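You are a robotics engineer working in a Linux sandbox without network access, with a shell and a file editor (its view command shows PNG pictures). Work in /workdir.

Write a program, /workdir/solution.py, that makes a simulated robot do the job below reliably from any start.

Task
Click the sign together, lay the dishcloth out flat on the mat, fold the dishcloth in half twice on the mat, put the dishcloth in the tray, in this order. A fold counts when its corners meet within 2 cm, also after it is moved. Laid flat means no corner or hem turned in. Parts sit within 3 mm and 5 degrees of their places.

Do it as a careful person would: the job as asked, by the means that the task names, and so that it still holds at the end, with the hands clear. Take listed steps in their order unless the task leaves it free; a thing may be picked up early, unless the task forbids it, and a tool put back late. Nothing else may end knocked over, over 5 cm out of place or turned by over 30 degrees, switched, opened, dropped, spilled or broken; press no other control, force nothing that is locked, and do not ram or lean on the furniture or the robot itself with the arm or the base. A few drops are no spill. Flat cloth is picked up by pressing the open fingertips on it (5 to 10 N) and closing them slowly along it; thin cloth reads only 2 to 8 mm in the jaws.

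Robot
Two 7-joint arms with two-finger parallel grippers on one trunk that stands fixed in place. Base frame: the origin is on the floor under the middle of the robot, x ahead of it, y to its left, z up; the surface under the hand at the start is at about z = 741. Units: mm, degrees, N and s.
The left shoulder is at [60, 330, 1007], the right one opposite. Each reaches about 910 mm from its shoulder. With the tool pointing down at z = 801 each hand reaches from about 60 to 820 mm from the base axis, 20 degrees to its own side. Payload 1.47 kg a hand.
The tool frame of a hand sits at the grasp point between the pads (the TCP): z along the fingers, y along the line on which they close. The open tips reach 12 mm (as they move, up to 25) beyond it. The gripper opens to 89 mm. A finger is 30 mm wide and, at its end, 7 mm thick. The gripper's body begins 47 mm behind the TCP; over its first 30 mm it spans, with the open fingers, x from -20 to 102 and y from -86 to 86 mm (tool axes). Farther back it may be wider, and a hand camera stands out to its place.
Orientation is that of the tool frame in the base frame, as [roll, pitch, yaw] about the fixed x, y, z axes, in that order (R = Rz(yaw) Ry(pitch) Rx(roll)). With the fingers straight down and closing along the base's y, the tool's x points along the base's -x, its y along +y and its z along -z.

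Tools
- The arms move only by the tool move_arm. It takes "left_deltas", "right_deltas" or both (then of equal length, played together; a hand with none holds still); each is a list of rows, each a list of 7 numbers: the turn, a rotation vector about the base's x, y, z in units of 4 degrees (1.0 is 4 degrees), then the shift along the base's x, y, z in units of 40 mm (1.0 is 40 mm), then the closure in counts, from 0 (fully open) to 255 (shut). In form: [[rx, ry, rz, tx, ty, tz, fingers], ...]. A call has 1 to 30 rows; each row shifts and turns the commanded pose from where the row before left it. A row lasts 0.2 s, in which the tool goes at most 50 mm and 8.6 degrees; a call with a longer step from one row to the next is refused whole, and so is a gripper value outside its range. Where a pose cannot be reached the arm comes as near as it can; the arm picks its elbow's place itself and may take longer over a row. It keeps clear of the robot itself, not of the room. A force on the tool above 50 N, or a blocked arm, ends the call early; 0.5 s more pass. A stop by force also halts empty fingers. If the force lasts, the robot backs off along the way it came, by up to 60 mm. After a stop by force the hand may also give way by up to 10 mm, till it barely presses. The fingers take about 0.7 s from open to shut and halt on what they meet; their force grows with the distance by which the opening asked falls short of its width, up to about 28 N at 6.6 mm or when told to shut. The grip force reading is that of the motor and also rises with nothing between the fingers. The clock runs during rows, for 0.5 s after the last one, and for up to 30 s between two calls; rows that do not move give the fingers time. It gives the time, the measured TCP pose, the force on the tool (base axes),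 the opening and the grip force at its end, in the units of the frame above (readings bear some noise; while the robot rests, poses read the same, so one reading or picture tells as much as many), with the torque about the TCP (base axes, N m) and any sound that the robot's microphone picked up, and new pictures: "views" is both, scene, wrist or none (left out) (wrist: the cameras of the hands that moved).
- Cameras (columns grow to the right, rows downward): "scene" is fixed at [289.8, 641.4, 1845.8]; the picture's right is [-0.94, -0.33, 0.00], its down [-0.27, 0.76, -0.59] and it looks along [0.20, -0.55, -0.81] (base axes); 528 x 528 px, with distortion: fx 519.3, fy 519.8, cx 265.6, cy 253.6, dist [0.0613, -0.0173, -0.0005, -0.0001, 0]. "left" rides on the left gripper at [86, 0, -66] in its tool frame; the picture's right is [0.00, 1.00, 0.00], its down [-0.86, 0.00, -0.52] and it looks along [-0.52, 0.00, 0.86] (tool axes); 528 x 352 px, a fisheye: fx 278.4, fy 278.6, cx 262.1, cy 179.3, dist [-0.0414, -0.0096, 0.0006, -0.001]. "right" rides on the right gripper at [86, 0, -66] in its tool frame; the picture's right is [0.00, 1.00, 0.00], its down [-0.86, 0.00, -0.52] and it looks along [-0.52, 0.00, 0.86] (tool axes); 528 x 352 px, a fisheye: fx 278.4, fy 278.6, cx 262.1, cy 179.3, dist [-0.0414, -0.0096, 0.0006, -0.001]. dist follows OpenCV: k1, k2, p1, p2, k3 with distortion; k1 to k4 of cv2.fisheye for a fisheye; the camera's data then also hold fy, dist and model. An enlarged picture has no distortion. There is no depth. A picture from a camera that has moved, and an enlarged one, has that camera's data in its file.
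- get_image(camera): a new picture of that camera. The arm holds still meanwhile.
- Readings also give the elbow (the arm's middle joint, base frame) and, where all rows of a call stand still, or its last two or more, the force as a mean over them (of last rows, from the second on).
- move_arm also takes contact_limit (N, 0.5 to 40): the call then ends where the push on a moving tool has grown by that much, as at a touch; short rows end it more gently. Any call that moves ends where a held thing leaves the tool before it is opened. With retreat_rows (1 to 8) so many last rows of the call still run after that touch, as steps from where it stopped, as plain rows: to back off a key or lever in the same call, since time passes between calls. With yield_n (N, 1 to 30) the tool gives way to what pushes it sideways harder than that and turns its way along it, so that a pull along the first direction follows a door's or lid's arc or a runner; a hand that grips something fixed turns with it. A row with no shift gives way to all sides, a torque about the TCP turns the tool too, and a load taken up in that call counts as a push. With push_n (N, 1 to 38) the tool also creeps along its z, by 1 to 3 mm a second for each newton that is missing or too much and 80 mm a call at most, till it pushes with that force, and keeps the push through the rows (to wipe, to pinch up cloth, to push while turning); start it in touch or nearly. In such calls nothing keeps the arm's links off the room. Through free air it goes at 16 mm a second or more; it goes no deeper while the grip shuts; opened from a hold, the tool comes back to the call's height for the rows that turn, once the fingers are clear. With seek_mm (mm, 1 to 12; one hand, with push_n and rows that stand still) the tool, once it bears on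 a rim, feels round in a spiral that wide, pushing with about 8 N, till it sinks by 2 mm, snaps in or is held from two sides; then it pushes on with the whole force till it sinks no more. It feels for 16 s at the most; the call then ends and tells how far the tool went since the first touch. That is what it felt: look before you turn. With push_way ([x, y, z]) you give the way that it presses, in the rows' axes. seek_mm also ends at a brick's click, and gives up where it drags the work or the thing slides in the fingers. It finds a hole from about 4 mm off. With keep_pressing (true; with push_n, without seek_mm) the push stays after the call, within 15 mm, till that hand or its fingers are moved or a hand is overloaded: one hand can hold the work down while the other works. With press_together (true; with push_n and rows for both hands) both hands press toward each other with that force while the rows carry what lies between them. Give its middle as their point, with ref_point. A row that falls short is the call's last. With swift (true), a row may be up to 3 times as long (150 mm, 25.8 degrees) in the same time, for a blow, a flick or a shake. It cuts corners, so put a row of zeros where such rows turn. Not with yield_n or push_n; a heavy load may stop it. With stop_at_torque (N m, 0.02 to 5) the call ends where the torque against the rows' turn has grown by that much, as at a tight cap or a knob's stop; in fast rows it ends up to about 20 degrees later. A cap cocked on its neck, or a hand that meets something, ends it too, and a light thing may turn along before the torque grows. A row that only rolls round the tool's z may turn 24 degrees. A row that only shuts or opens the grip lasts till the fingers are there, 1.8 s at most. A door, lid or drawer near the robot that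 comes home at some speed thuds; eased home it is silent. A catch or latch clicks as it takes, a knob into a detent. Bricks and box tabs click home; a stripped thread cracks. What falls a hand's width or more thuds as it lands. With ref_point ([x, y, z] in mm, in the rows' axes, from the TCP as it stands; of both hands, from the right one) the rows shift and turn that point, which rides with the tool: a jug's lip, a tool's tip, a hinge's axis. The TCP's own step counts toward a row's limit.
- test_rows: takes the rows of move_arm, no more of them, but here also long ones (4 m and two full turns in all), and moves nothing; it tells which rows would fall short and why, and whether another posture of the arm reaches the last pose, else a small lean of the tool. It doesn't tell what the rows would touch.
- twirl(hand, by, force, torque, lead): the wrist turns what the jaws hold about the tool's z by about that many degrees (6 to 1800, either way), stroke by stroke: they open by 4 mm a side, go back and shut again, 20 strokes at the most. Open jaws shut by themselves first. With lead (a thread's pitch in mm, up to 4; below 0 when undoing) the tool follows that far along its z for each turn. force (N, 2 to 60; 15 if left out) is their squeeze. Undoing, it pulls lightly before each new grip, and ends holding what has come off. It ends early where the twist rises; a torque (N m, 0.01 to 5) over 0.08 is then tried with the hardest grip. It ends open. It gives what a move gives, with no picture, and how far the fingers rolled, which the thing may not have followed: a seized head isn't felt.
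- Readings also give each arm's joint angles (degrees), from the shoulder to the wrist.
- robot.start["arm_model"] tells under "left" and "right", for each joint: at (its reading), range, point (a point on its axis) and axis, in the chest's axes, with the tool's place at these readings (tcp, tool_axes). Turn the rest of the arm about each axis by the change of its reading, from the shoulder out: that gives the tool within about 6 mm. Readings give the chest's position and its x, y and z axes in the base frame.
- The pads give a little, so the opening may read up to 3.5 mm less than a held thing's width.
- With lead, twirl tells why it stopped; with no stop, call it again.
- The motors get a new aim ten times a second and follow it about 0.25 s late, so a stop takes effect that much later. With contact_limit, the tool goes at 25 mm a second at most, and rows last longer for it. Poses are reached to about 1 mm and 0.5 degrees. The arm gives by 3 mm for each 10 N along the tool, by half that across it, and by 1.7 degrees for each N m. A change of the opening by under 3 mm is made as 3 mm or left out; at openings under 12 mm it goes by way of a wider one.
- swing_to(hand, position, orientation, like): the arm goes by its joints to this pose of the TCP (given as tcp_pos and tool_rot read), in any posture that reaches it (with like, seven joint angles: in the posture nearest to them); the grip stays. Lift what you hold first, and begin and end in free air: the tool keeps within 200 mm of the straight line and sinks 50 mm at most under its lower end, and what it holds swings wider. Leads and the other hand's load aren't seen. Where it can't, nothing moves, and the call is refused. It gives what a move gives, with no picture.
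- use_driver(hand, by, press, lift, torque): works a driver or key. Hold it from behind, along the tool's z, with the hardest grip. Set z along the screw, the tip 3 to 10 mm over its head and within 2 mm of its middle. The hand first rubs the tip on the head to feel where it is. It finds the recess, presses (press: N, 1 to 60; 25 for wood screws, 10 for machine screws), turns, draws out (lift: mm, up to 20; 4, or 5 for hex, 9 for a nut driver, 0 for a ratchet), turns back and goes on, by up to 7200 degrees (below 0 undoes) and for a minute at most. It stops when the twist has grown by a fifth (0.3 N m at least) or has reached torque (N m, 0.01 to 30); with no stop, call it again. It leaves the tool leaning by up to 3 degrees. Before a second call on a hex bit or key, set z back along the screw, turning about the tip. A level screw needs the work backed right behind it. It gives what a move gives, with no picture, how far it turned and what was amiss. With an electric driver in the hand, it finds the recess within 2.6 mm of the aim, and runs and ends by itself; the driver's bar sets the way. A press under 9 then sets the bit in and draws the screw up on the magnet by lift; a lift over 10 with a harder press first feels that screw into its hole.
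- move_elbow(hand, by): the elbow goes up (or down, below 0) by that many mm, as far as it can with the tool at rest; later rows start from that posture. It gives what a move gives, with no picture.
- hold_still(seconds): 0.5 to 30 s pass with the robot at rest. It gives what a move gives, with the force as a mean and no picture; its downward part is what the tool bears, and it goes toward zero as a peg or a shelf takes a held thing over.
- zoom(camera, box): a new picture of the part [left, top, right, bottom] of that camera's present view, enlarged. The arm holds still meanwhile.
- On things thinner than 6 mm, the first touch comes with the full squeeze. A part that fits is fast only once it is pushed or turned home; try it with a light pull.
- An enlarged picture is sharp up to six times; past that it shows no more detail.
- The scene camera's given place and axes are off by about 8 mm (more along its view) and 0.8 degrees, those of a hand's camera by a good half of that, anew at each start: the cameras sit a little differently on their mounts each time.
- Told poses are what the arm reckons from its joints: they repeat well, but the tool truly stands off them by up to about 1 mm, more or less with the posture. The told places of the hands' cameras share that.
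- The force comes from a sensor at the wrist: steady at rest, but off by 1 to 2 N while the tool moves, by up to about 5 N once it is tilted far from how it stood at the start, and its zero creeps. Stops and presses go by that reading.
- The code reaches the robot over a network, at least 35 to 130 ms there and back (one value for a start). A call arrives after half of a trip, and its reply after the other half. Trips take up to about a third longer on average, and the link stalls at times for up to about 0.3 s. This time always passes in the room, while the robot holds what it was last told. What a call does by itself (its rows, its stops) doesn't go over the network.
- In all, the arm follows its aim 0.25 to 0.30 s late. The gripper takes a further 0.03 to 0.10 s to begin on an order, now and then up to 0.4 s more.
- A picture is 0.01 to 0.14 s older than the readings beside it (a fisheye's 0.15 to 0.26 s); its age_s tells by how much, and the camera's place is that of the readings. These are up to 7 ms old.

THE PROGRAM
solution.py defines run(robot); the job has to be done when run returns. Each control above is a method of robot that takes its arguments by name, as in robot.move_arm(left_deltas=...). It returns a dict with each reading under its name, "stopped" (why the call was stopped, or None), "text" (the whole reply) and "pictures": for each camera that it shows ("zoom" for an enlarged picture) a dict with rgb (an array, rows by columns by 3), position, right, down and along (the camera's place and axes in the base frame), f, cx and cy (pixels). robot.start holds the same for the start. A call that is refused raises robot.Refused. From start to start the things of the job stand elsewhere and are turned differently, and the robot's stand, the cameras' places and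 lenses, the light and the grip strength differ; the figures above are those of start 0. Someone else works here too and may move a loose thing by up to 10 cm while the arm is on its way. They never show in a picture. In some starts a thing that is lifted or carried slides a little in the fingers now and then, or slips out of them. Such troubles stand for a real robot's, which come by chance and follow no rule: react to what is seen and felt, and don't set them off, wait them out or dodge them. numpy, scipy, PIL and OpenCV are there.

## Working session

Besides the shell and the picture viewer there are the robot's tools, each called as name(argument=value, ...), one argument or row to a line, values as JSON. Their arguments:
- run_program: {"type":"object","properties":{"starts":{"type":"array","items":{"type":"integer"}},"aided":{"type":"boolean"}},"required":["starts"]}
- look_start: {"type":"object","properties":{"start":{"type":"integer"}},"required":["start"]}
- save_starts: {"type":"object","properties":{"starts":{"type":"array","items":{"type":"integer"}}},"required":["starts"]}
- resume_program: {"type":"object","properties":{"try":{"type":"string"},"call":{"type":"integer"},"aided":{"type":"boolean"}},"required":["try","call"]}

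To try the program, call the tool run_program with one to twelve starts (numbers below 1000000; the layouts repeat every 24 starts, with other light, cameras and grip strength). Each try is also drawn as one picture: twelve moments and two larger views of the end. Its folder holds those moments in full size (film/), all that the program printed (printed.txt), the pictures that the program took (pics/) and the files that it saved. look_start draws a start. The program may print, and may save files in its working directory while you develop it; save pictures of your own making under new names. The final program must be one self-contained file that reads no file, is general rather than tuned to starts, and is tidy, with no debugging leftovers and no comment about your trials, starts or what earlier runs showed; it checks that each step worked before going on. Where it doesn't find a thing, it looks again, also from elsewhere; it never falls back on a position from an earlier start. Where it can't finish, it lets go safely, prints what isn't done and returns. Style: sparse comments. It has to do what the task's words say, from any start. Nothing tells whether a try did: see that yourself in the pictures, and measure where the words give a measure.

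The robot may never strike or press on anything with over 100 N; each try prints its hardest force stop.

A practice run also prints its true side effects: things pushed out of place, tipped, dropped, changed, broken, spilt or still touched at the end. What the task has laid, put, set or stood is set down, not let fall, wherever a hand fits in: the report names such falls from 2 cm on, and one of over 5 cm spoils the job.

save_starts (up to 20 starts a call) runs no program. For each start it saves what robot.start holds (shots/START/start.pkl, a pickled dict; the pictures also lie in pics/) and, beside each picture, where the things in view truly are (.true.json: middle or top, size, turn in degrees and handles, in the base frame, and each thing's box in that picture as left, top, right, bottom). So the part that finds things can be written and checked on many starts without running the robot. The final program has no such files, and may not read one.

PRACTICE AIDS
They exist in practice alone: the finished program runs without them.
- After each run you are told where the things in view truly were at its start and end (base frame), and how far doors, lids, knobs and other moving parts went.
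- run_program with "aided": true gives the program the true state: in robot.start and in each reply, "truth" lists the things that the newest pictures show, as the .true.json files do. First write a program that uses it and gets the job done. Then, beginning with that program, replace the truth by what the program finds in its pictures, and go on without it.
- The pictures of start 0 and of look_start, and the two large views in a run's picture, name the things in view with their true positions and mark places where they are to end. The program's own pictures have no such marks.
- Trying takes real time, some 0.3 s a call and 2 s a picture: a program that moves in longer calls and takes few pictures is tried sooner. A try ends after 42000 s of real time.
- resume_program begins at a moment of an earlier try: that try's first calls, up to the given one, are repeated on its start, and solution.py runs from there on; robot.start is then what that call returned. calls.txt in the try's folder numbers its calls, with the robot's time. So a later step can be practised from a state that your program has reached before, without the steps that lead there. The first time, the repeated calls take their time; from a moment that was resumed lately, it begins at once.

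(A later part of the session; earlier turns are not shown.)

View /workdir/tmp/a.png

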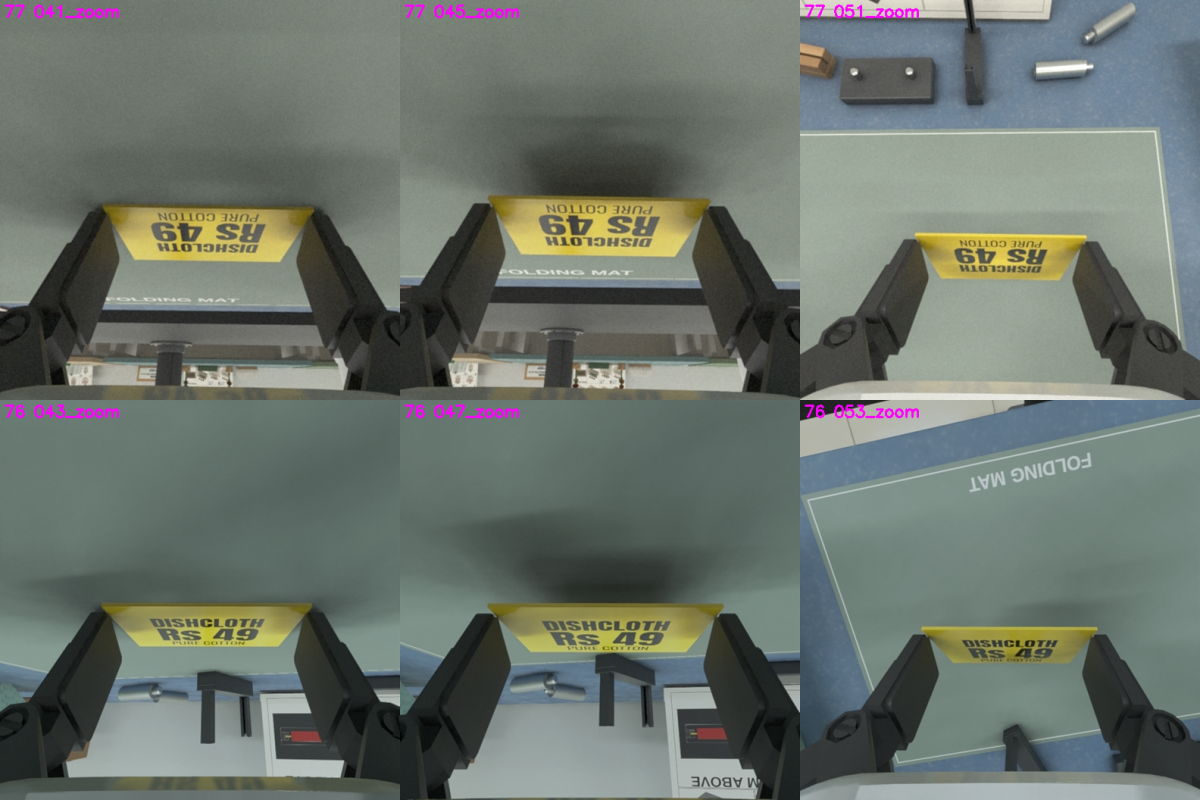

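```bash
cd /workdir && ls && wc -l src/*.py && cat fin.sh mk.sh && cat src/dbg.py && cat src/a_core.py
```

```text
dev
fin.sh
lastz.sh
lastz2.sh
lg.sh
mk.sh
ms.sh
ov.sh
pics
pk.sh
runs
shots
solution.py
src
start0
states
tmp
   414 src/a_core.py
    81 src/b_view.py
   124 src/c_fit.py
   242 src/d_parts.py
   143 src/dbg.py
   300 src/e_chart.py
    95 src/f_plan.py
   321 src/g_sign.py
   233 src/h_cloth.py
   214 src/i_fold.py
    88 src/j_main.py
  2255 total
#!/bin/bash
# final build: src without dbg lines, CFG inlined
cd /workdir; python3 - <<'P'
import glob,re
s=''.join(open(f).read() for f in sorted(glob.glob('src/[a-z]_*.py')))
s=''.join(l for l in s.splitlines(True) if not l.rstrip().endswith('#dbg'))
CFG=eval(re.search(r"CFG=(dict\(.*\))",open('src/dbg.py').read())[1])
s=re.sub(r"CFG\['(\w+)'\]",lambda m:repr(CFG[m[1]]),s)
open('solution.py','w').write(s)
P
python3 -m pyflakes solution.py 2>/dev/null; grep -nE "dbg|CFG|report\(" solution.py
#!/bin/bash
cd /workdir; cat src/[a-z]_*.py src/dbg.py dev/$1.py > solution.py

# ======== development only
import pickle, time
np.set_printoptions(precision=2, suppress=True, linewidth=200)
LOG = []; CAP=1300; VERBOSE=False
_call = Rig.call
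def _logged(self, control, **a):
    if len(LOG)>CAP: raise Hopeless("call cap")
    r = _call(self, control, **a); LOG.append(r); return r
Rig.call = _logged
def show(h, tag=''):
    r = h.rig.reading; s = h.side
    extra = ' / '.join(l for l in r['text'].split('\n') if l and not l.startswith(('left_', 'right_', 'chest', 'time', 'left joints', 'right joints')))
    print(tag, '#%d' % len(LOG), 't', r['time'], s[0], r[s + '_tcp_pos'], r[s + '_tool_rot'], 'F', r[s + '_ft_force'], 'T', r[s + '_wrist_torque'], 'w', r[s + '_gripper_width'], 'q', np.round(r[s + '_joint angles']).astype(int).tolist(), extra)
def truth(rig, name, say=True):
    for r in LOG[::-1] + [rig.robot.start]:
        t = [t for t in r.get('truth') or [] if t['name'] == name]
        if t:
            if say: print('  T', name, [(k.get('centre', k.get('top')), k.get('yaw'), k.get('tilt'), k.get('foot_top_z')) for k in t])
            return t
def dzoom(h, P, size):
    p, R = h.p, h.R
    Q = np.array([[0, 1, 0], [-.8567, 0, -.5158], [-.5158, 0, .8567]]) @ (R.T @ (P - p) - [86, 0, -66])
    r = np.hypot(Q[0], Q[1]) + 1e-9; th = np.arctan2(r, Q[2]); d = th * (1 - .0414 * th ** 2)
    u = 278 * d * Q[:2] / r + [264, 176]; hw = min(174, size / 2 / norm(Q) * 278); u = np.clip(u, hw, [528 - hw, 352 - hw])
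    return h.rig.call('zoom', camera=h.side, box=[int(u[0] - hw), int(u[1] - hw), int(u[0] + hw), int(u[1] + hw)])['pictures']['zoom']
def dlook(P, yaw, elev, dist):
    R = tool(yaw, 90 - elev + 31)
    return np.array(P) - R @ [-.5158, 0, .8567] * dist - R @ [86, 0, -66], R
def nextcfg():
    import fcntl; lock=open('/workdir/dev/lock','w'); fcntl.flock(lock,fcntl.LOCK_EX)
    L = open('/workdir/dev/cfgs.txt').read().strip().split('\n'); open('/workdir/dev/cfgs.txt', 'w').write('\n'.join(L[1:]) + '\n'); print('CFG', L[0]); return eval('dict(%s)' % L[0])
def true_part(t):
    cls={'sign foot':Foot,'sign post':Post,'card frame':Frame,'offer card':Card,'header clip':Clip}[t['name']]
    R=turn(Z,t['yaw'])
    if cls is Post and t['tilt']>45: R=R@turn(Y,90)
    if cls is Card: R=R@turn(X,-t['tilt'])
    q=cls(np.zeros(3),R); q.place(np.array(t['centre'],float)-R[:,2]*q.height/2,R)
    if cls in (Foot,Frame) and q.p[2]<745: q.place(at(q.p,TABLE),R)
    return q
def true_scene(rig,T):
    M=np.array(T['mat'][0]['top']); F=at(M+[225,100,0],740)
    rig.parts=[Foot(F,turn(Z,-90))]+[true_part(t) for n in ('sign post','card frame','offer card','header clip') for t in T[n]]
    c=T['offer card'][0]; rig.fixtures['block']=[Box(at(np.array(c['centre'])-heading(c['yaw']+90)*1.5,TABLE+10),turn(Z,c['yaw']),(76,28,20))]
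    t=T['show tray'][0]; rig.fixtures['tray']=[Box(at(t['top'],771),turn(Z,t['yaw']),(275,407,63))]
    t=T['leaflet'][0] if 'leaflet' in T else dict(centre=F+[185,30,0],yaw=-90)
    c=np.array(t['centre'],float); R=turn(Z,t['yaw'])
    rig.fixtures['leaflet']=[Box(at(c,873)+R@[0,s*46,0],R@turn(X,s*19),(420,10,282)) for s in (1,-1)]
    return M
_measure=measure; SHOTS=[]; KEEP=False; MUTE=None
def measure(rig,part,views,*a,**k):
    p0,R0=part.centre,part.R; before=part.pose; s=_measure(rig,part,views,*a,**k)
    if KEEP: pickle.dump(dict(name=part.name,before=before,after=part.pose,held=bool(part.holder),a=a,k=k,screens=[(b.centre,b.R,b.half*2) for b in screens(rig,part)],views=[({**v.picture,'rgb':cv2.imencode('.png',v.picture['rgb'])[1]},v.p,v.R,v.width,v.mount) for v in views]),open('m%03d.pkl'%len(SHOTS),'wb'))
    if MUTE is not None: MUTE.append(s)
    else: (dbg if s<.62 or norm(part.centre-p0)>3.5 else dbg2)('  meas m%d'%len(SHOTS),part.name,'sup %.2f'%s,part.centre.round(1),'d',(part.centre-p0).round(1),turn_between(R0,part.R).round(1))
    for v in views:
        im=(255*(v.rgb/255)**.7).astype(np.uint8); pts=np.vstack([outline(v,placed(m.look()[0],*m.pose),screens(rig,m),2)[0] for m in rig.parts if m.stands_on(part)])
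        for u in v.project(pts): cv2.circle(im,tuple((u*8).round().astype(int).tolist()),11,(0,255,0),-1,shift=3)
        cv2.putText(im,'%d %s %.2f'%(len(LOG),part.name,s),(5,30),0,1,(255,0,255),2); cv2.imwrite('m%03d.jpg'%len(SHOTS),im[...,::-1]); SHOTS.append(0)
    return s
def all_truth(rig):
    T={}
    for r in [rig.robot.start]+LOG:
        for t in r.get('truth') or []: T.setdefault(t['name'],{})[tuple(np.round(np.array(t.get('centre',t.get('top')))/30)) if 'post' in t['name'] else 0]=t
    return {k:list(v.values()) for k,v in T.items()}

def dbg2(*a): print('#%d'%len(LOG),*a,file=open('log.txt','a'))
def dbg(*a): dbg2(*a); QUIET or print('#%d'%len(LOG),*a)
QUIET=True
def _failed(self,*a):
    import traceback; dbg2('FAILED',*a,'<',' '.join(f.name for f in traceback.extract_stack()[-2:-7:-1])); Exception.__init__(self,*a)
Failed.__init__=_failed
_rec=recognise
def recognise(rig,part,eye):
    global MUTE
    MUTE=[]; ok=_rec(rig,part,eye); (dbg2 if ok else dbg)(' rec m%d'%len(SHOTS),part.name,ok,np.round(MUTE,2),part.centre.round()); MUTE=None
    return ok
def corners_true(rig,fresh=False):
    if fresh: rig.call('get_image',camera='scene')
    t=truth(rig,'dishcloth',False)
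    return np.array(t[0]['own_corners'])[ORDER or [0,1,2,3]] if t else np.zeros((4,3))
def spread(C): return max(norm(a-c) for a in C for c in C)
def fmt(a): return str(np.round(a).astype(int).tolist()).replace(' ','')
ORDER=[]
def report(rig,cloth,tag):
    C=corners_true(rig,True); M=rig.mat[0]; head='%s m%.2f a%.2f yaw %.0f'%(tag,cloth.match,cloth.area/cloth.size.prod(),cloth.yaw)
    if not C.any(): return dbg(head)
    dbg2(tag,fmt(C-M))
    if tag in ('open','cover'):
        C0=np.array(truth(rig,'dishcloth',False)[0]['own_corners']); ORDER[:]=[int(((C0-C0.mean(0))@d).argmax()) for d in ((-1,-1,0),(-1,1,0),(1,1,0),(1,-1,0))]
        err=max(min(norm(c[:2]-k[:2]) for k in cloth.corners) for c in C)
        return dbg(head,'at',fmt((cloth.p-M)[:2]),'warp %.0f err %.0f'%(cloth.warp,err))
    v=cloth.R[:,0]*np.sign(cloth.R[1,0]); u=np.cross(v,Z)*CFG['way']
    if tag=='strip': return dbg(head,'B-T left,right',fmt((C[0]-C[1])@np.array([u,v]).T),fmt((C[3]-C[2])@np.array([u,v]).T))
    dbg(head,fmt((C[[0,2,3]]-C[1])@np.array([u,v,Z]).T),'SPREAD %.0f'%spread(C))
def hung(rig,tag,u):
    C=corners_true(rig,True); w=[float(h.width) for h in rig.hands if h.opening==0]
    if not C.any(): return dbg(tag,w)
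    if spread(C)>200: return dbg(tag,fmt((C[0]-C[1])@np.array([u,-Z]).T),fmt((C[3]-C[2])@np.array([u,-Z]).T),w)
    u=u*np.sign((truth(rig,'dishcloth',False)[0]['centre']-C.mean(0))@u); dbg(tag,fmt((C[[0,2,3]]-C[1])@np.array([u,-Z]).T),'S%.0f'%spread(C),w)
def recall(robot):
    p=[t for t in robot.start['truth'] if t['name']=='dishcloth'][0]['centre']
    for n in range(24):
        for f in __import__('glob').glob('/workdir/shots/%d/pics/*.true.json'%n):
            j=__import__('json').load(open(f)); j=j if isinstance(j,list) else next(v for v in j.values() if isinstance(v,list))
            if any(t['name']=='dishcloth' and norm(np.subtract(t['centre'],p))<2.5 for t in j):
                rig=restore(robot,sorted(__import__('glob').glob('/workdir/states/%d.pkl'%(72+n)))[0]); fake_sign(rig); rig.layout=72+n; return rig
def keep(rig,name='state.pkl'):
    pickle.dump(dict(mat=rig.mat,low=rig.low,high=rig.high,fixtures={k:[(b.centre,b.R,b.half*2) for b in v] for k,v in rig.fixtures.items()},parts=[(q.name,q.pose) for q in rig.parts],mounts=[h.eye.mount for h in rig.hands]),open(name,'wb'))
def restore(robot,path):
    st=pickle.load(open(path,'rb')); rig=Rig(robot); rig.mat,rig.low,rig.high=st['mat'],st['low'],st['high']
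    rig.fixtures={k:[Box(*b) for b in v] for k,v in st['fixtures'].items()}
    rig.parts=[{'foot':Foot,'post':Post,'frame':Frame,'card':Card,'clip':Clip}[n](*pose) for n,pose in st['parts']]
    for h,m in zip(rig.hands,st['mounts']): h.eye.mount,h.eye.calibrated=m,True
    return rig
def fake_sign(rig):
    f=rig.all(Foot)[0]; rig.fixtures['sign']=[Box(f.p+Z*85,f.R,(96,22,170))]
CFG=dict(film=0,bite=25,sh=3,zb=7,d1=21,pull=0,way=-1,H=85,dx=62,gx=65,px=530,al=12,v=12,so=10)
def peek(rig,tag,zoom=None):
    C=corners_true(rig,True); dbg(tag,fmt(C-rig.mat[0]),'spread %.0f'%spread(C) if spread(C)<100 else '')
    return C
def shot(rig,tag):
    if not CFG['pics']: return
    peek(rig,tag); pic=LOG[-1]['pictures']['scene']; v=View(pic,Z,np.eye(3),0); u=v.project(at(rig.mat[0],800)); u=np.clip(u,110,418)
    rig.call('zoom',camera='scene',box=[int(k) for k in (*(u-110),*(u+110))])
def trace(rig,tag,way,second):
    if second or not CFG['trace']: return
    C=corners_true(rig,True); a,b=rig.left.p,rig.right.p; u=unit(at(a-b,0)); d=(C-(a+b)/2)@u
    dbg2(tag,'hem %.1f'%d.mean(),fmt(d)); CFG.setdefault('hems',[]).append(round(d.mean(),1))
def scene_box(rig,P,hw):
    pic=[r for r in LOG if 'scene' in (r.get('pictures') or {})][-1]['pictures']['scene']; u=np.clip(View(pic,Z,np.eye(3),0).project(P),hw,528-hw)
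    return [int(k) for k in (*(u-hw),*(u+hw))]
def laid(rig,tag,u,v):
    C=corners_true(rig,True)
    if not C.any(): return dbg(tag)
    dbg(tag,fmt((C[[0,2,3]]-C[1])@np.array([u,v,Z]).T),'y%.0f'%(C[1]-rig.mat[0])[1])
def QUIETLY(f,*a):
    global QUIET
    q,QUIET=QUIET,True; f(*a); QUIET=q
def sign_report(rig):
    T=rig.call('get_image',camera='scene').get('truth') or []
    f=[t for t in T if t['name']=='sign foot']
    if f: dbg('SIGN',*[t['name'].split()[-1]+fmt(np.subtract(t['centre'],at(f[0]['centre'],0))) for t in T if t['name'] in ('sign post','card frame','offer card','header clip')])
"""Click the price sign together, then lay out, fold twice and put away the dishcloth."""
import collections
import contextlib
import functools
import itertools
import re

import cv2
import numpy as np
from scipy.optimize import least_squares
from scipy.spatial.transform import Rotation

X, Y, Z = np.eye(3)
TABLE = 740.0
MAT = 741.0


class Failed(Exception):
    """A step did not work."""


class Hopeless(Exception):
    """Trying again will not help."""


# ---------------------------------------------------------------- geometry

def unit(v):
    v = np.asarray(v, float)
    return v / np.linalg.norm(v, axis=-1, keepdims=True)


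def norm(v):
    return np.linalg.norm(v, axis=-1)


def sin(deg):
    return np.sin(np.radians(deg))


def cos(deg):
    return np.cos(np.radians(deg))


def wrap(deg, period=360):
    return (deg + period / 2) % period - period / 2


def heading(deg):
    return np.array([cos(deg), sin(deg), 0.0])


def bearing(v):
    return np.degrees(np.arctan2(v[1], v[0]))


def at(p, z):
    return np.array([p[0], p[1], z], float)


def turn(axis, deg):
    return Rotation.from_rotvec(unit(axis) * np.radians(deg)).as_matrix()


def turn_between(R0, R1):
    return Rotation.from_matrix(R1 @ R0.T).as_rotvec(degrees=True)


def tool(azimuth, tilt=0.0, roll=0.0):
    """Fingers down, camera side toward the azimuth; a positive tilt points them to that side."""
    return turn(Z, azimuth) @ turn(Y, -tilt) @ turn(X, roll) @ np.diag([1.0, -1.0, -1.0])


def tip(width):
    """How far the fingertips reach beyond the TCP at this opening."""
    return 12 + 13 * np.sqrt(max(0.0, 1 - (width / 89) ** 2))


def ramp(n):
    return np.arange(1, n + 1) / n


def polyline(points, step):
    points = np.array(points, float)
    s = np.r_[0, np.cumsum(norm(np.diff(points, axis=0)))]
    marks = ramp(int(np.ceil(s[-1] / step))) * s[-1]
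    return np.stack([np.interp(marks, s, column) for column in points.T], 1)


class Box:
    def __init__(self, centre, R, size):
        self.centre, self.R, self.half = np.array(centre, float), R, np.array(size, float) / 2

    def lattice(self):
        return block(*np.outer(self.half, np.linspace(-1, 1, 7))) @ self.R.T + self.centre

    def distance(self, points):
        d = np.abs((points - self.centre) @ self.R) - self.half
        return norm(np.maximum(d, 0)) + np.minimum(d.max(-1), 0)

    def hides(self, origin, points, margin):
        start, ways = (origin - self.centre) @ self.R, (points - origin) @ self.R + 1e-9
        a, b = (-self.half - margin - start) / ways, (self.half + margin - start) / ways
        enter, leave = np.minimum(a, b).max(-1), np.maximum(a, b).min(-1)
        return (enter < leave) & (enter < 1) & (enter > 0)


def boxed(pieces, p, R):
    return [Box(p + R @ (piece.min(0) + piece.max(0)) / 2, R, np.ptp(piece, axis=0)) for piece in pieces]


def balls_in(low, high, radius):
    """Spheres (x, y, z, r) that line the inside of a box."""
    low, high = np.array(low) + radius, np.array(high) - radius
    axes = [np.linspace(a, b, 1 + int(np.ceil(abs(b - a) / (1.6 * radius) - 1e-6))) for a, b in zip(low, high)]
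    return np.array([(*p, radius) for p in itertools.product(*axes)])


@functools.lru_cache(None)
def hand_shape(width):
    w, t = width / 2, tip(width)
    linkage = [(x, w + y, t - z, 10) for x in (-4, 4) for y, z in ((10, 46), (22, 55), (34, 64), (42 - w / 5, 68 + w / 4))]
    finger = np.vstack([balls_in((-15, w, t - 14), (15, w + 7, t), 3.5),
                        balls_in((-15, w, t - 44), (15, w + 14, t - 13), 7), linkage])
    body = np.vstack([balls_in((-24, -51, -75), (24, 51, -46), 12),
                      balls_in((-36, -52, -175), (36, 52, -70), 26),
                      balls_in((-54, -18, -122), (-30, 18, -80), 12),
                      balls_in((76, -20, -102), (110, 20, -60), 14),
                      [(45, 0, -115, 12), (65, 0, -103, 12), (0, 0, -200, 44), (0, 0, -245, 48)]])
    return np.vstack([finger, finger * [1, -1, 1, 1], body])


# ---------------------------------------------------------------- kinematics

class Chain:
    """Batched kinematics of one arm, from the model that the robot tells."""

    def __init__(self, start, side):
        model = start["arm_model"][side]
        origin, axes = np.array(start["chest position"]), np.array(start["chest axes"])
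        self.zero, self.limits = np.array(model["at"]), np.array(model["range"])
        self.points = np.array(model["point"]) @ axes + origin
        self.axes = unit(np.array(model["axis"]) @ axes)
        self.tcp = np.array(model["tcp"]) @ axes + origin
        self.frame = Rotation.from_matrix((np.array(model["tool_axes"]) @ axes).T).as_matrix()
        self.skew = np.array([np.cross(np.eye(3), a) for a in self.axes])
        self.shoulder, self.balked = self.points[0], np.empty((0, 7))

    def forward(self, q):
        d = np.radians(q - self.zero)[..., None, None]
        turns = np.eye(3) + np.sin(d) * self.skew + (1 - np.cos(d)) * (self.skew @ self.skew)
        R, t = np.tile(np.eye(3), (len(q), 1, 1)), np.zeros((len(q), 3))
        points, axes = np.empty((2, len(q), 7, 3))
        for i in range(7):
            points[:, i], axes[:, i] = R @ self.points[i] + t, R @ self.axes[i]
            R = R @ turns[:, i]
            t = points[:, i] - R @ self.points[i]
        return R @ self.tcp + t, R @ self.frame, points, axes

    def linearise(self, q, p, R):
        p0, R0, points, axes = self.forward(q)
        error = np.c_[p - p0, 200 * Rotation.from_matrix(R @ R0.swapaxes(1, 2)).as_rotvec()]
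        return error, np.concatenate([np.cross(axes, p0[:, None] - points), 200 * axes], 2)

    def solve(self, p, R, q, relax=30):
        """Joint angles and a strain figure (above 10: out of reach) for each pose, starting from q."""
        weight = np.array([0, 0, 60, 0, 20, 0, 3.0])
        for i in range(relax + 12):
            error, Jt = self.linearise(q, p, R)
            error *= np.minimum(1, 120 / (norm(error) + 1e-9))[:, None]
            pull = weight * (i < relax)
            step = np.linalg.solve(Jt @ Jt.swapaxes(1, 2) + np.diag(pull + 40),
                                   Jt @ error[..., None] - (pull * np.radians(q))[..., None])[..., 0]
            q = np.clip(q + np.clip(np.degrees(step), -20, 20), self.limits[:, 0] + 3, self.limits[:, 1] - 3)
        error, Jt = self.linearise(q, p, R)
        margin = np.minimum(q - self.limits[:, 0], self.limits[:, 1] - q)
        agility = np.linalg.svd(Jt, compute_uv=False)[:, -1]
        strain = ((q[:, 2] / 50) ** 2 + (q[:, 4] / 70) ** 2 + (q[:, 6] / 170) ** 2
                  + (np.maximum(0, 25 - margin) ** 2).sum(1) / 80
                  + (np.maximum(0, 50 - q[:, 3]) / 9) ** 2 + (np.maximum(0, 50 - agility) / 18) ** 2
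                  + 5 * (np.abs(q[:, None] - self.balked).max(2) < 10).sum(1))
        return q, strain + np.where(norm(error) > 1, 100 + norm(error), 0)

    def postures(self, p, R):
        """The most relaxed posture, elbow up, for each pose."""
        p, R = np.reshape(p, (-1, 3)), np.reshape(R, (-1, 3, 3))
        out = p - 240 * R[:, :, 2] - self.shoulder
        base = np.degrees(np.arctan2(out[:, 1], out[:, 0])) * self.axes[0, 2].round()
        seeds = np.array([(0, 10, 0, 105, q5, q6, q7) for q5, q6 in ((0, 60), (0, -40), (50, 40), (-50, 40))
                          for q7 in (-110, 0, 110)], float)
        q = np.tile(seeds, (len(p), 1))
        q[:, 0] = np.repeat(base, len(seeds))
        q, strain = self.solve(np.repeat(p, len(seeds), 0), np.repeat(R, len(seeds), 0), q)
        best = strain.reshape(len(p), -1).argmin(1) + np.arange(len(p)) * len(seeds)
        return q[best], strain[best]

    def links(self, q):
        """Spheres along the base, the upper arm and the cranked forearm."""
        points, axes = self.forward(q)[2:]
        shoulder, elbow, wrist = points[:, 1], points[:, 3], points[:, 4]
        crank = wrist - axes[:, 4] * ((wrist - elbow) * axes[:, 4]).sum(1, keepdims=True) * 0.7
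        balls = [np.c_[a + (b - a) * t, np.full(len(q), radius)] for a, b, radius, count
                 in ((shoulder - Z * 200, shoulder, 76.0, 2), (shoulder, elbow, 66.0, 4), (elbow, crank, 58.0, 2), (crank, wrist, 52.0, 4))
                 for t in ramp(count)]
        return np.stack(balls, 1)


# ---------------------------------------------------------------- motion

class Rig:
    """The robot with its latest readings and what is known to stand around it."""

    def __init__(self, robot):
        self.robot, self.reading, self.settled, self.rows_played = robot, robot.start, False, 0
        self.fixtures, self.parts = {"unseen": [Box((950, 0, TABLE + 130), np.eye(3), (460, 1400, 260))]}, []
        self.trunk = Box((-35, 0, 1100), np.eye(3), (140, 340, 720))
        self.mat, self.low, self.high, self.doubted = None, None, None, []
        self.dropped, self.uncovered = False, False
        self.left, self.right = self.hands = Hand(self, "left"), Hand(self, "right")

    def call(self, control, **arguments):
        try:
            reply = getattr(self.robot, control)(**arguments)
        except self.robot.Refused as why:
            raise Failed(f"{control} was refused: {why}") from None
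        if "left_tcp_pos" in reply:
            self.reading, self.settled = reply, control == "hold_still"
        return reply

    disturbed = property(lambda self: self.dropped or self.uncovered or any(part.fumbled > 1 for part in self.parts))

    def all(self, kind):
        return [part for part in self.parts if type(part) is kind]

    def settle(self):
        """Pictures lag behind the readings, so they only count once the arms have come to rest."""
        if not self.settled:
            self.call("hold_still", seconds=0.8)

    def play(self, tracks, **options):
        """Runs (position, orientation, opening) rows for each hand; None keeps a value. Returns why it stopped."""
        for first in range(0, len(next(iter(tracks.values()))), 30):
            before = {hand: (hand.aim_p, hand.aim_R) for hand in tracks}
            rows = {hand.side + "_deltas": [hand.row(*pose) for pose in track[first:first + 30]]
                    for hand, track in tracks.items()}
            try:
                stopped = self.call("move_arm", views="none", **rows, **options)["stopped"]
            except Failed:
                for hand, aim in before.items():
                    hand.aim_p, hand.aim_R = aim
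                raise
            self.rows_played = first + next((int(n) for n in re.findall(r"in row (\d+)", stopped or "")), 30)
            for hand in tracks:
                if stopped or "push_n" in options:
                    hand.aim_p = hand.p
                if stopped and norm(turn_between(hand.R, hand.aim_R)) > 1.5:
                    hand.aim_R = hand.R
            if stopped:
                return stopped
        return None

    def clearance(self, balls, ignore=(), floor=True):
        """Least gap between each set of spheres and the room."""
        gap = balls[..., 2] - TABLE if floor else np.full(balls.shape[:-1], 999.0)
        loose = [part.boxes() for part in self.parts if part not in ignore and not part.holder]
        for box in itertools.chain([self.trunk], *self.fixtures.values(), *loose):
            gap = np.minimum(gap, box.distance(balls[..., :3]))
        return (gap - balls[..., 3]).min(-1)


class Hand:
    def __init__(self, rig, side):
        self.rig, self.side = rig, side
        self.sign = 1 if side == "left" else -1
        self.chain = Chain(rig.robot.start, side)
        self.aim_p, self.aim_R = self.p, self.R
        self.opening = 0.0 if self.read("finger_force") > 10 else float(self.width)
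        self.held, self.squeezed = None, 0.0
        self.eye = Eye(self)

    def read(self, name):
        return np.array(self.rig.reading[f"{self.side}_{name}"], float)

    p = property(lambda self: self.read("tcp_pos"))
    R = property(lambda self: Rotation.from_euler("xyz", self.read("tool_rot"), degrees=True).as_matrix())
    q = property(lambda self: self.read("joint angles"))
    width = property(lambda self: self.read("gripper_width"))
    force = property(lambda self: self.read("ft_force"))
    torque = property(lambda self: self.read("wrist_torque"))
    other = property(lambda self: self.rig.right if self.sign > 0 else self.rig.left)

    def outward(self, p):
        return bearing(p - self.chain.shoulder)

    def row(self, p, R, opening):
        p = self.aim_p if p is None else np.array(p, float)
        R = self.aim_R if R is None else R
        self.opening = self.opening if opening is None else float(opening)
        row = [*turn_between(self.aim_R, R) / 4, *(p - self.aim_p) / 40, np.clip(255 * (1 - self.opening / 89), 0, 255)]
        self.aim_p, self.aim_R = p, R
        return [float(v) for v in row]

    def play(self, track, **options):
        return self.rig.play({self: track}, **options)

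    def line(self, p=None, R=None, opening=None, step=25.0, rows=None):
        p = self.aim_p if p is None else np.array(p, float)
        spin = np.zeros(3) if R is None else turn_between(self.aim_R, R)
        rows = rows or int(max(1, np.ceil(norm(p - self.aim_p) / step), np.ceil(norm(spin) / 6)))
        return [(self.aim_p + (p - self.aim_p) * t,
                 Rotation.from_rotvec(spin * t, degrees=True).as_matrix() @ self.aim_R, opening) for t in ramp(rows)]

    def move(self, p=None, R=None, opening=None, step=25.0, rest=0):
        """A straight move through free air, which has to arrive."""
        p, R = self.aim_p if p is None else p, self.aim_R if R is None else R
        for _ in range(2):
            stopped = self.play(self.line(p, R, opening, step) + [(None, None, None)] * rest)
            if stopped:
                break
            if norm(self.p - p) < 3 and norm(turn_between(self.R, R)) < 2:
                return
            self.aim_p, self.aim_R = self.p, self.R
        raise Failed(f"the {self.side} hand did not arrive: {stopped or 'out of reach'}")

    def grip(self, opening):
        if opening != self.opening:
            self.play([(None, None, opening)] + [(None, None, None)] * (2 if opening == 0 else 0))

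    def shape(self, p, R, opening):
        balls = np.vstack([hand_shape(round(float(opening))), *([self.held.balls()] if self.held else [])])
        centres = np.einsum("nij,kj->nki", np.reshape(R, (-1, 3, 3)), balls[:, :3]) + np.reshape(p, (-1, 1, 3))
        return np.concatenate([centres, np.broadcast_to(balls[:, 3:], (*centres.shape[:2], 1))], 2)

    def body(self, q, opening):
        p, R = self.chain.forward(q)[:2]
        return np.concatenate([self.shape(p, R, opening), self.chain.links(q)], 1)

    def room(self, q, opening, ignore=(), alone=False):
        """Least gap to the room and, unless that is going to make way, to the other arm in each posture."""
        mine = self.body(q, opening)
        if alone:
            return self.rig.clearance(mine, ignore)
        theirs = self.other.body(self.other.q[None], self.other.width)[0]
        large, theirs = mine[:, mine[0, :, 3] > 10], theirs[theirs[:, 3] > 10]
        apart = norm(large[:, :, None, :3] - theirs[:, :3]) - large[:, :, None, 3] - theirs[:, 3]
        return np.minimum(self.rig.clearance(mine, ignore), apart.min((1, 2)) - 30)

    def routes(self, goal):
        """Ways to the goal in joint space: straight, with the arm raised, with the base turning apart, and by detours."""
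        start, base = self.q, np.arange(7) == 0
        ups = [np.array([0, -lift, 0, fold, 0, 0, 0.0]) for lift, fold in ((12, 0), (20, 15), (32, 20), (45, 35))]
        detours = (start + goal) / 2 + np.random.default_rng(0).normal(size=(80, 7)) * np.linspace(12, 40, 80)[:, None]
        vias = [[start + up, goal + up] for up in ups] + [[via] for via in (np.where(base, start, goal), np.where(base, goal, start), *detours)]
        return [[start, goal]] + [[start, *np.clip(via, *(self.chain.limits + [6, -6]).T), goal] for via in vias]

    def route(self, goal):
        """The first way that keeps well clear, or else the clearest."""
        ends, best = self.room(np.array([self.q, goal]), self.width).min(), (-np.inf, None)
        for i, via in enumerate(self.routes(goal)):
            gap = self.room(polyline(via, 4), self.width).min()
            if gap > best[0]:
                best = gap, via
            if best[0] > min(30 if i < 4 else 15, ends - 2):
                break
        if best[0] < min(6, ends - 2):
            dbg2('route', self.q.round(), goal.round(), self.other.q.round(), best[0], ends)  #dbg
            raise Failed(f"no clear way for the {self.side} arm")
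        return best[1]

    def swing(self, q):
        """Goes to a posture along the joints' straight line, in parts that the robot takes as given."""
        start = self.q
        p = self.chain.forward(start + (q - start) * np.linspace(0, 1, 13)[:, None])[0]
        bulge = norm(p - np.linspace(p[0], p[-1], 13)).max()
        if bulge > 120 or p[:, 2].min() < min(p[0, 2], p[-1, 2]) - 30:
            self.swing((start + q) / 2)
            return self.swing(q)
        p, R = (v[0] for v in self.chain.forward(q[None])[:2])
        try:
            stopped = self.rig.call("swing_to", hand=self.side, position=p.tolist(), like=q.tolist(),
                                    orientation=Rotation.from_matrix(R).as_euler("xyz", degrees=True).tolist())["stopped"]
        except Failed:
            if np.abs(q - start).max() < 25:
                raise
            self.swing((start + q) / 2)
            return self.swing(q)
        self.aim_p, self.aim_R = (self.p, self.R) if stopped else (p, R)
        if stopped:
            raise Failed(f"the {self.side} arm was stopped: {stopped}")

    def go(self, p, R, q=None):
        if q is None:
            (q,), (strain,) = self.chain.postures(p, R)
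            if strain > 100:
                raise Failed(f"the {self.side} arm cannot reach {np.round(p)}")
        if np.abs(q - self.q).max() < 12 and self.room(polyline([self.q, q + 1e-3], 3), self.width).min() > 10:
            return self.move(p, R)
        try:
            for posture in self.route(q)[1:]:
                self.swing(posture)
        except Failed:
            self.chain.balked = np.vstack([self.chain.balked, q])
            raise

    def home_in(self, p, R):
        """Corrects for the play in the joints."""
        self.move(p, R, step=10, rest=2)
        if norm(self.p - p) > 0.4:
            self.move(self.aim_p + p - self.p, rest=2)

    def park(self):
        p = np.array([330, self.sign * 600, 1010.0])
        if norm(self.p - p) > 20:
            self.go(p, tool(self.outward(p)))
```

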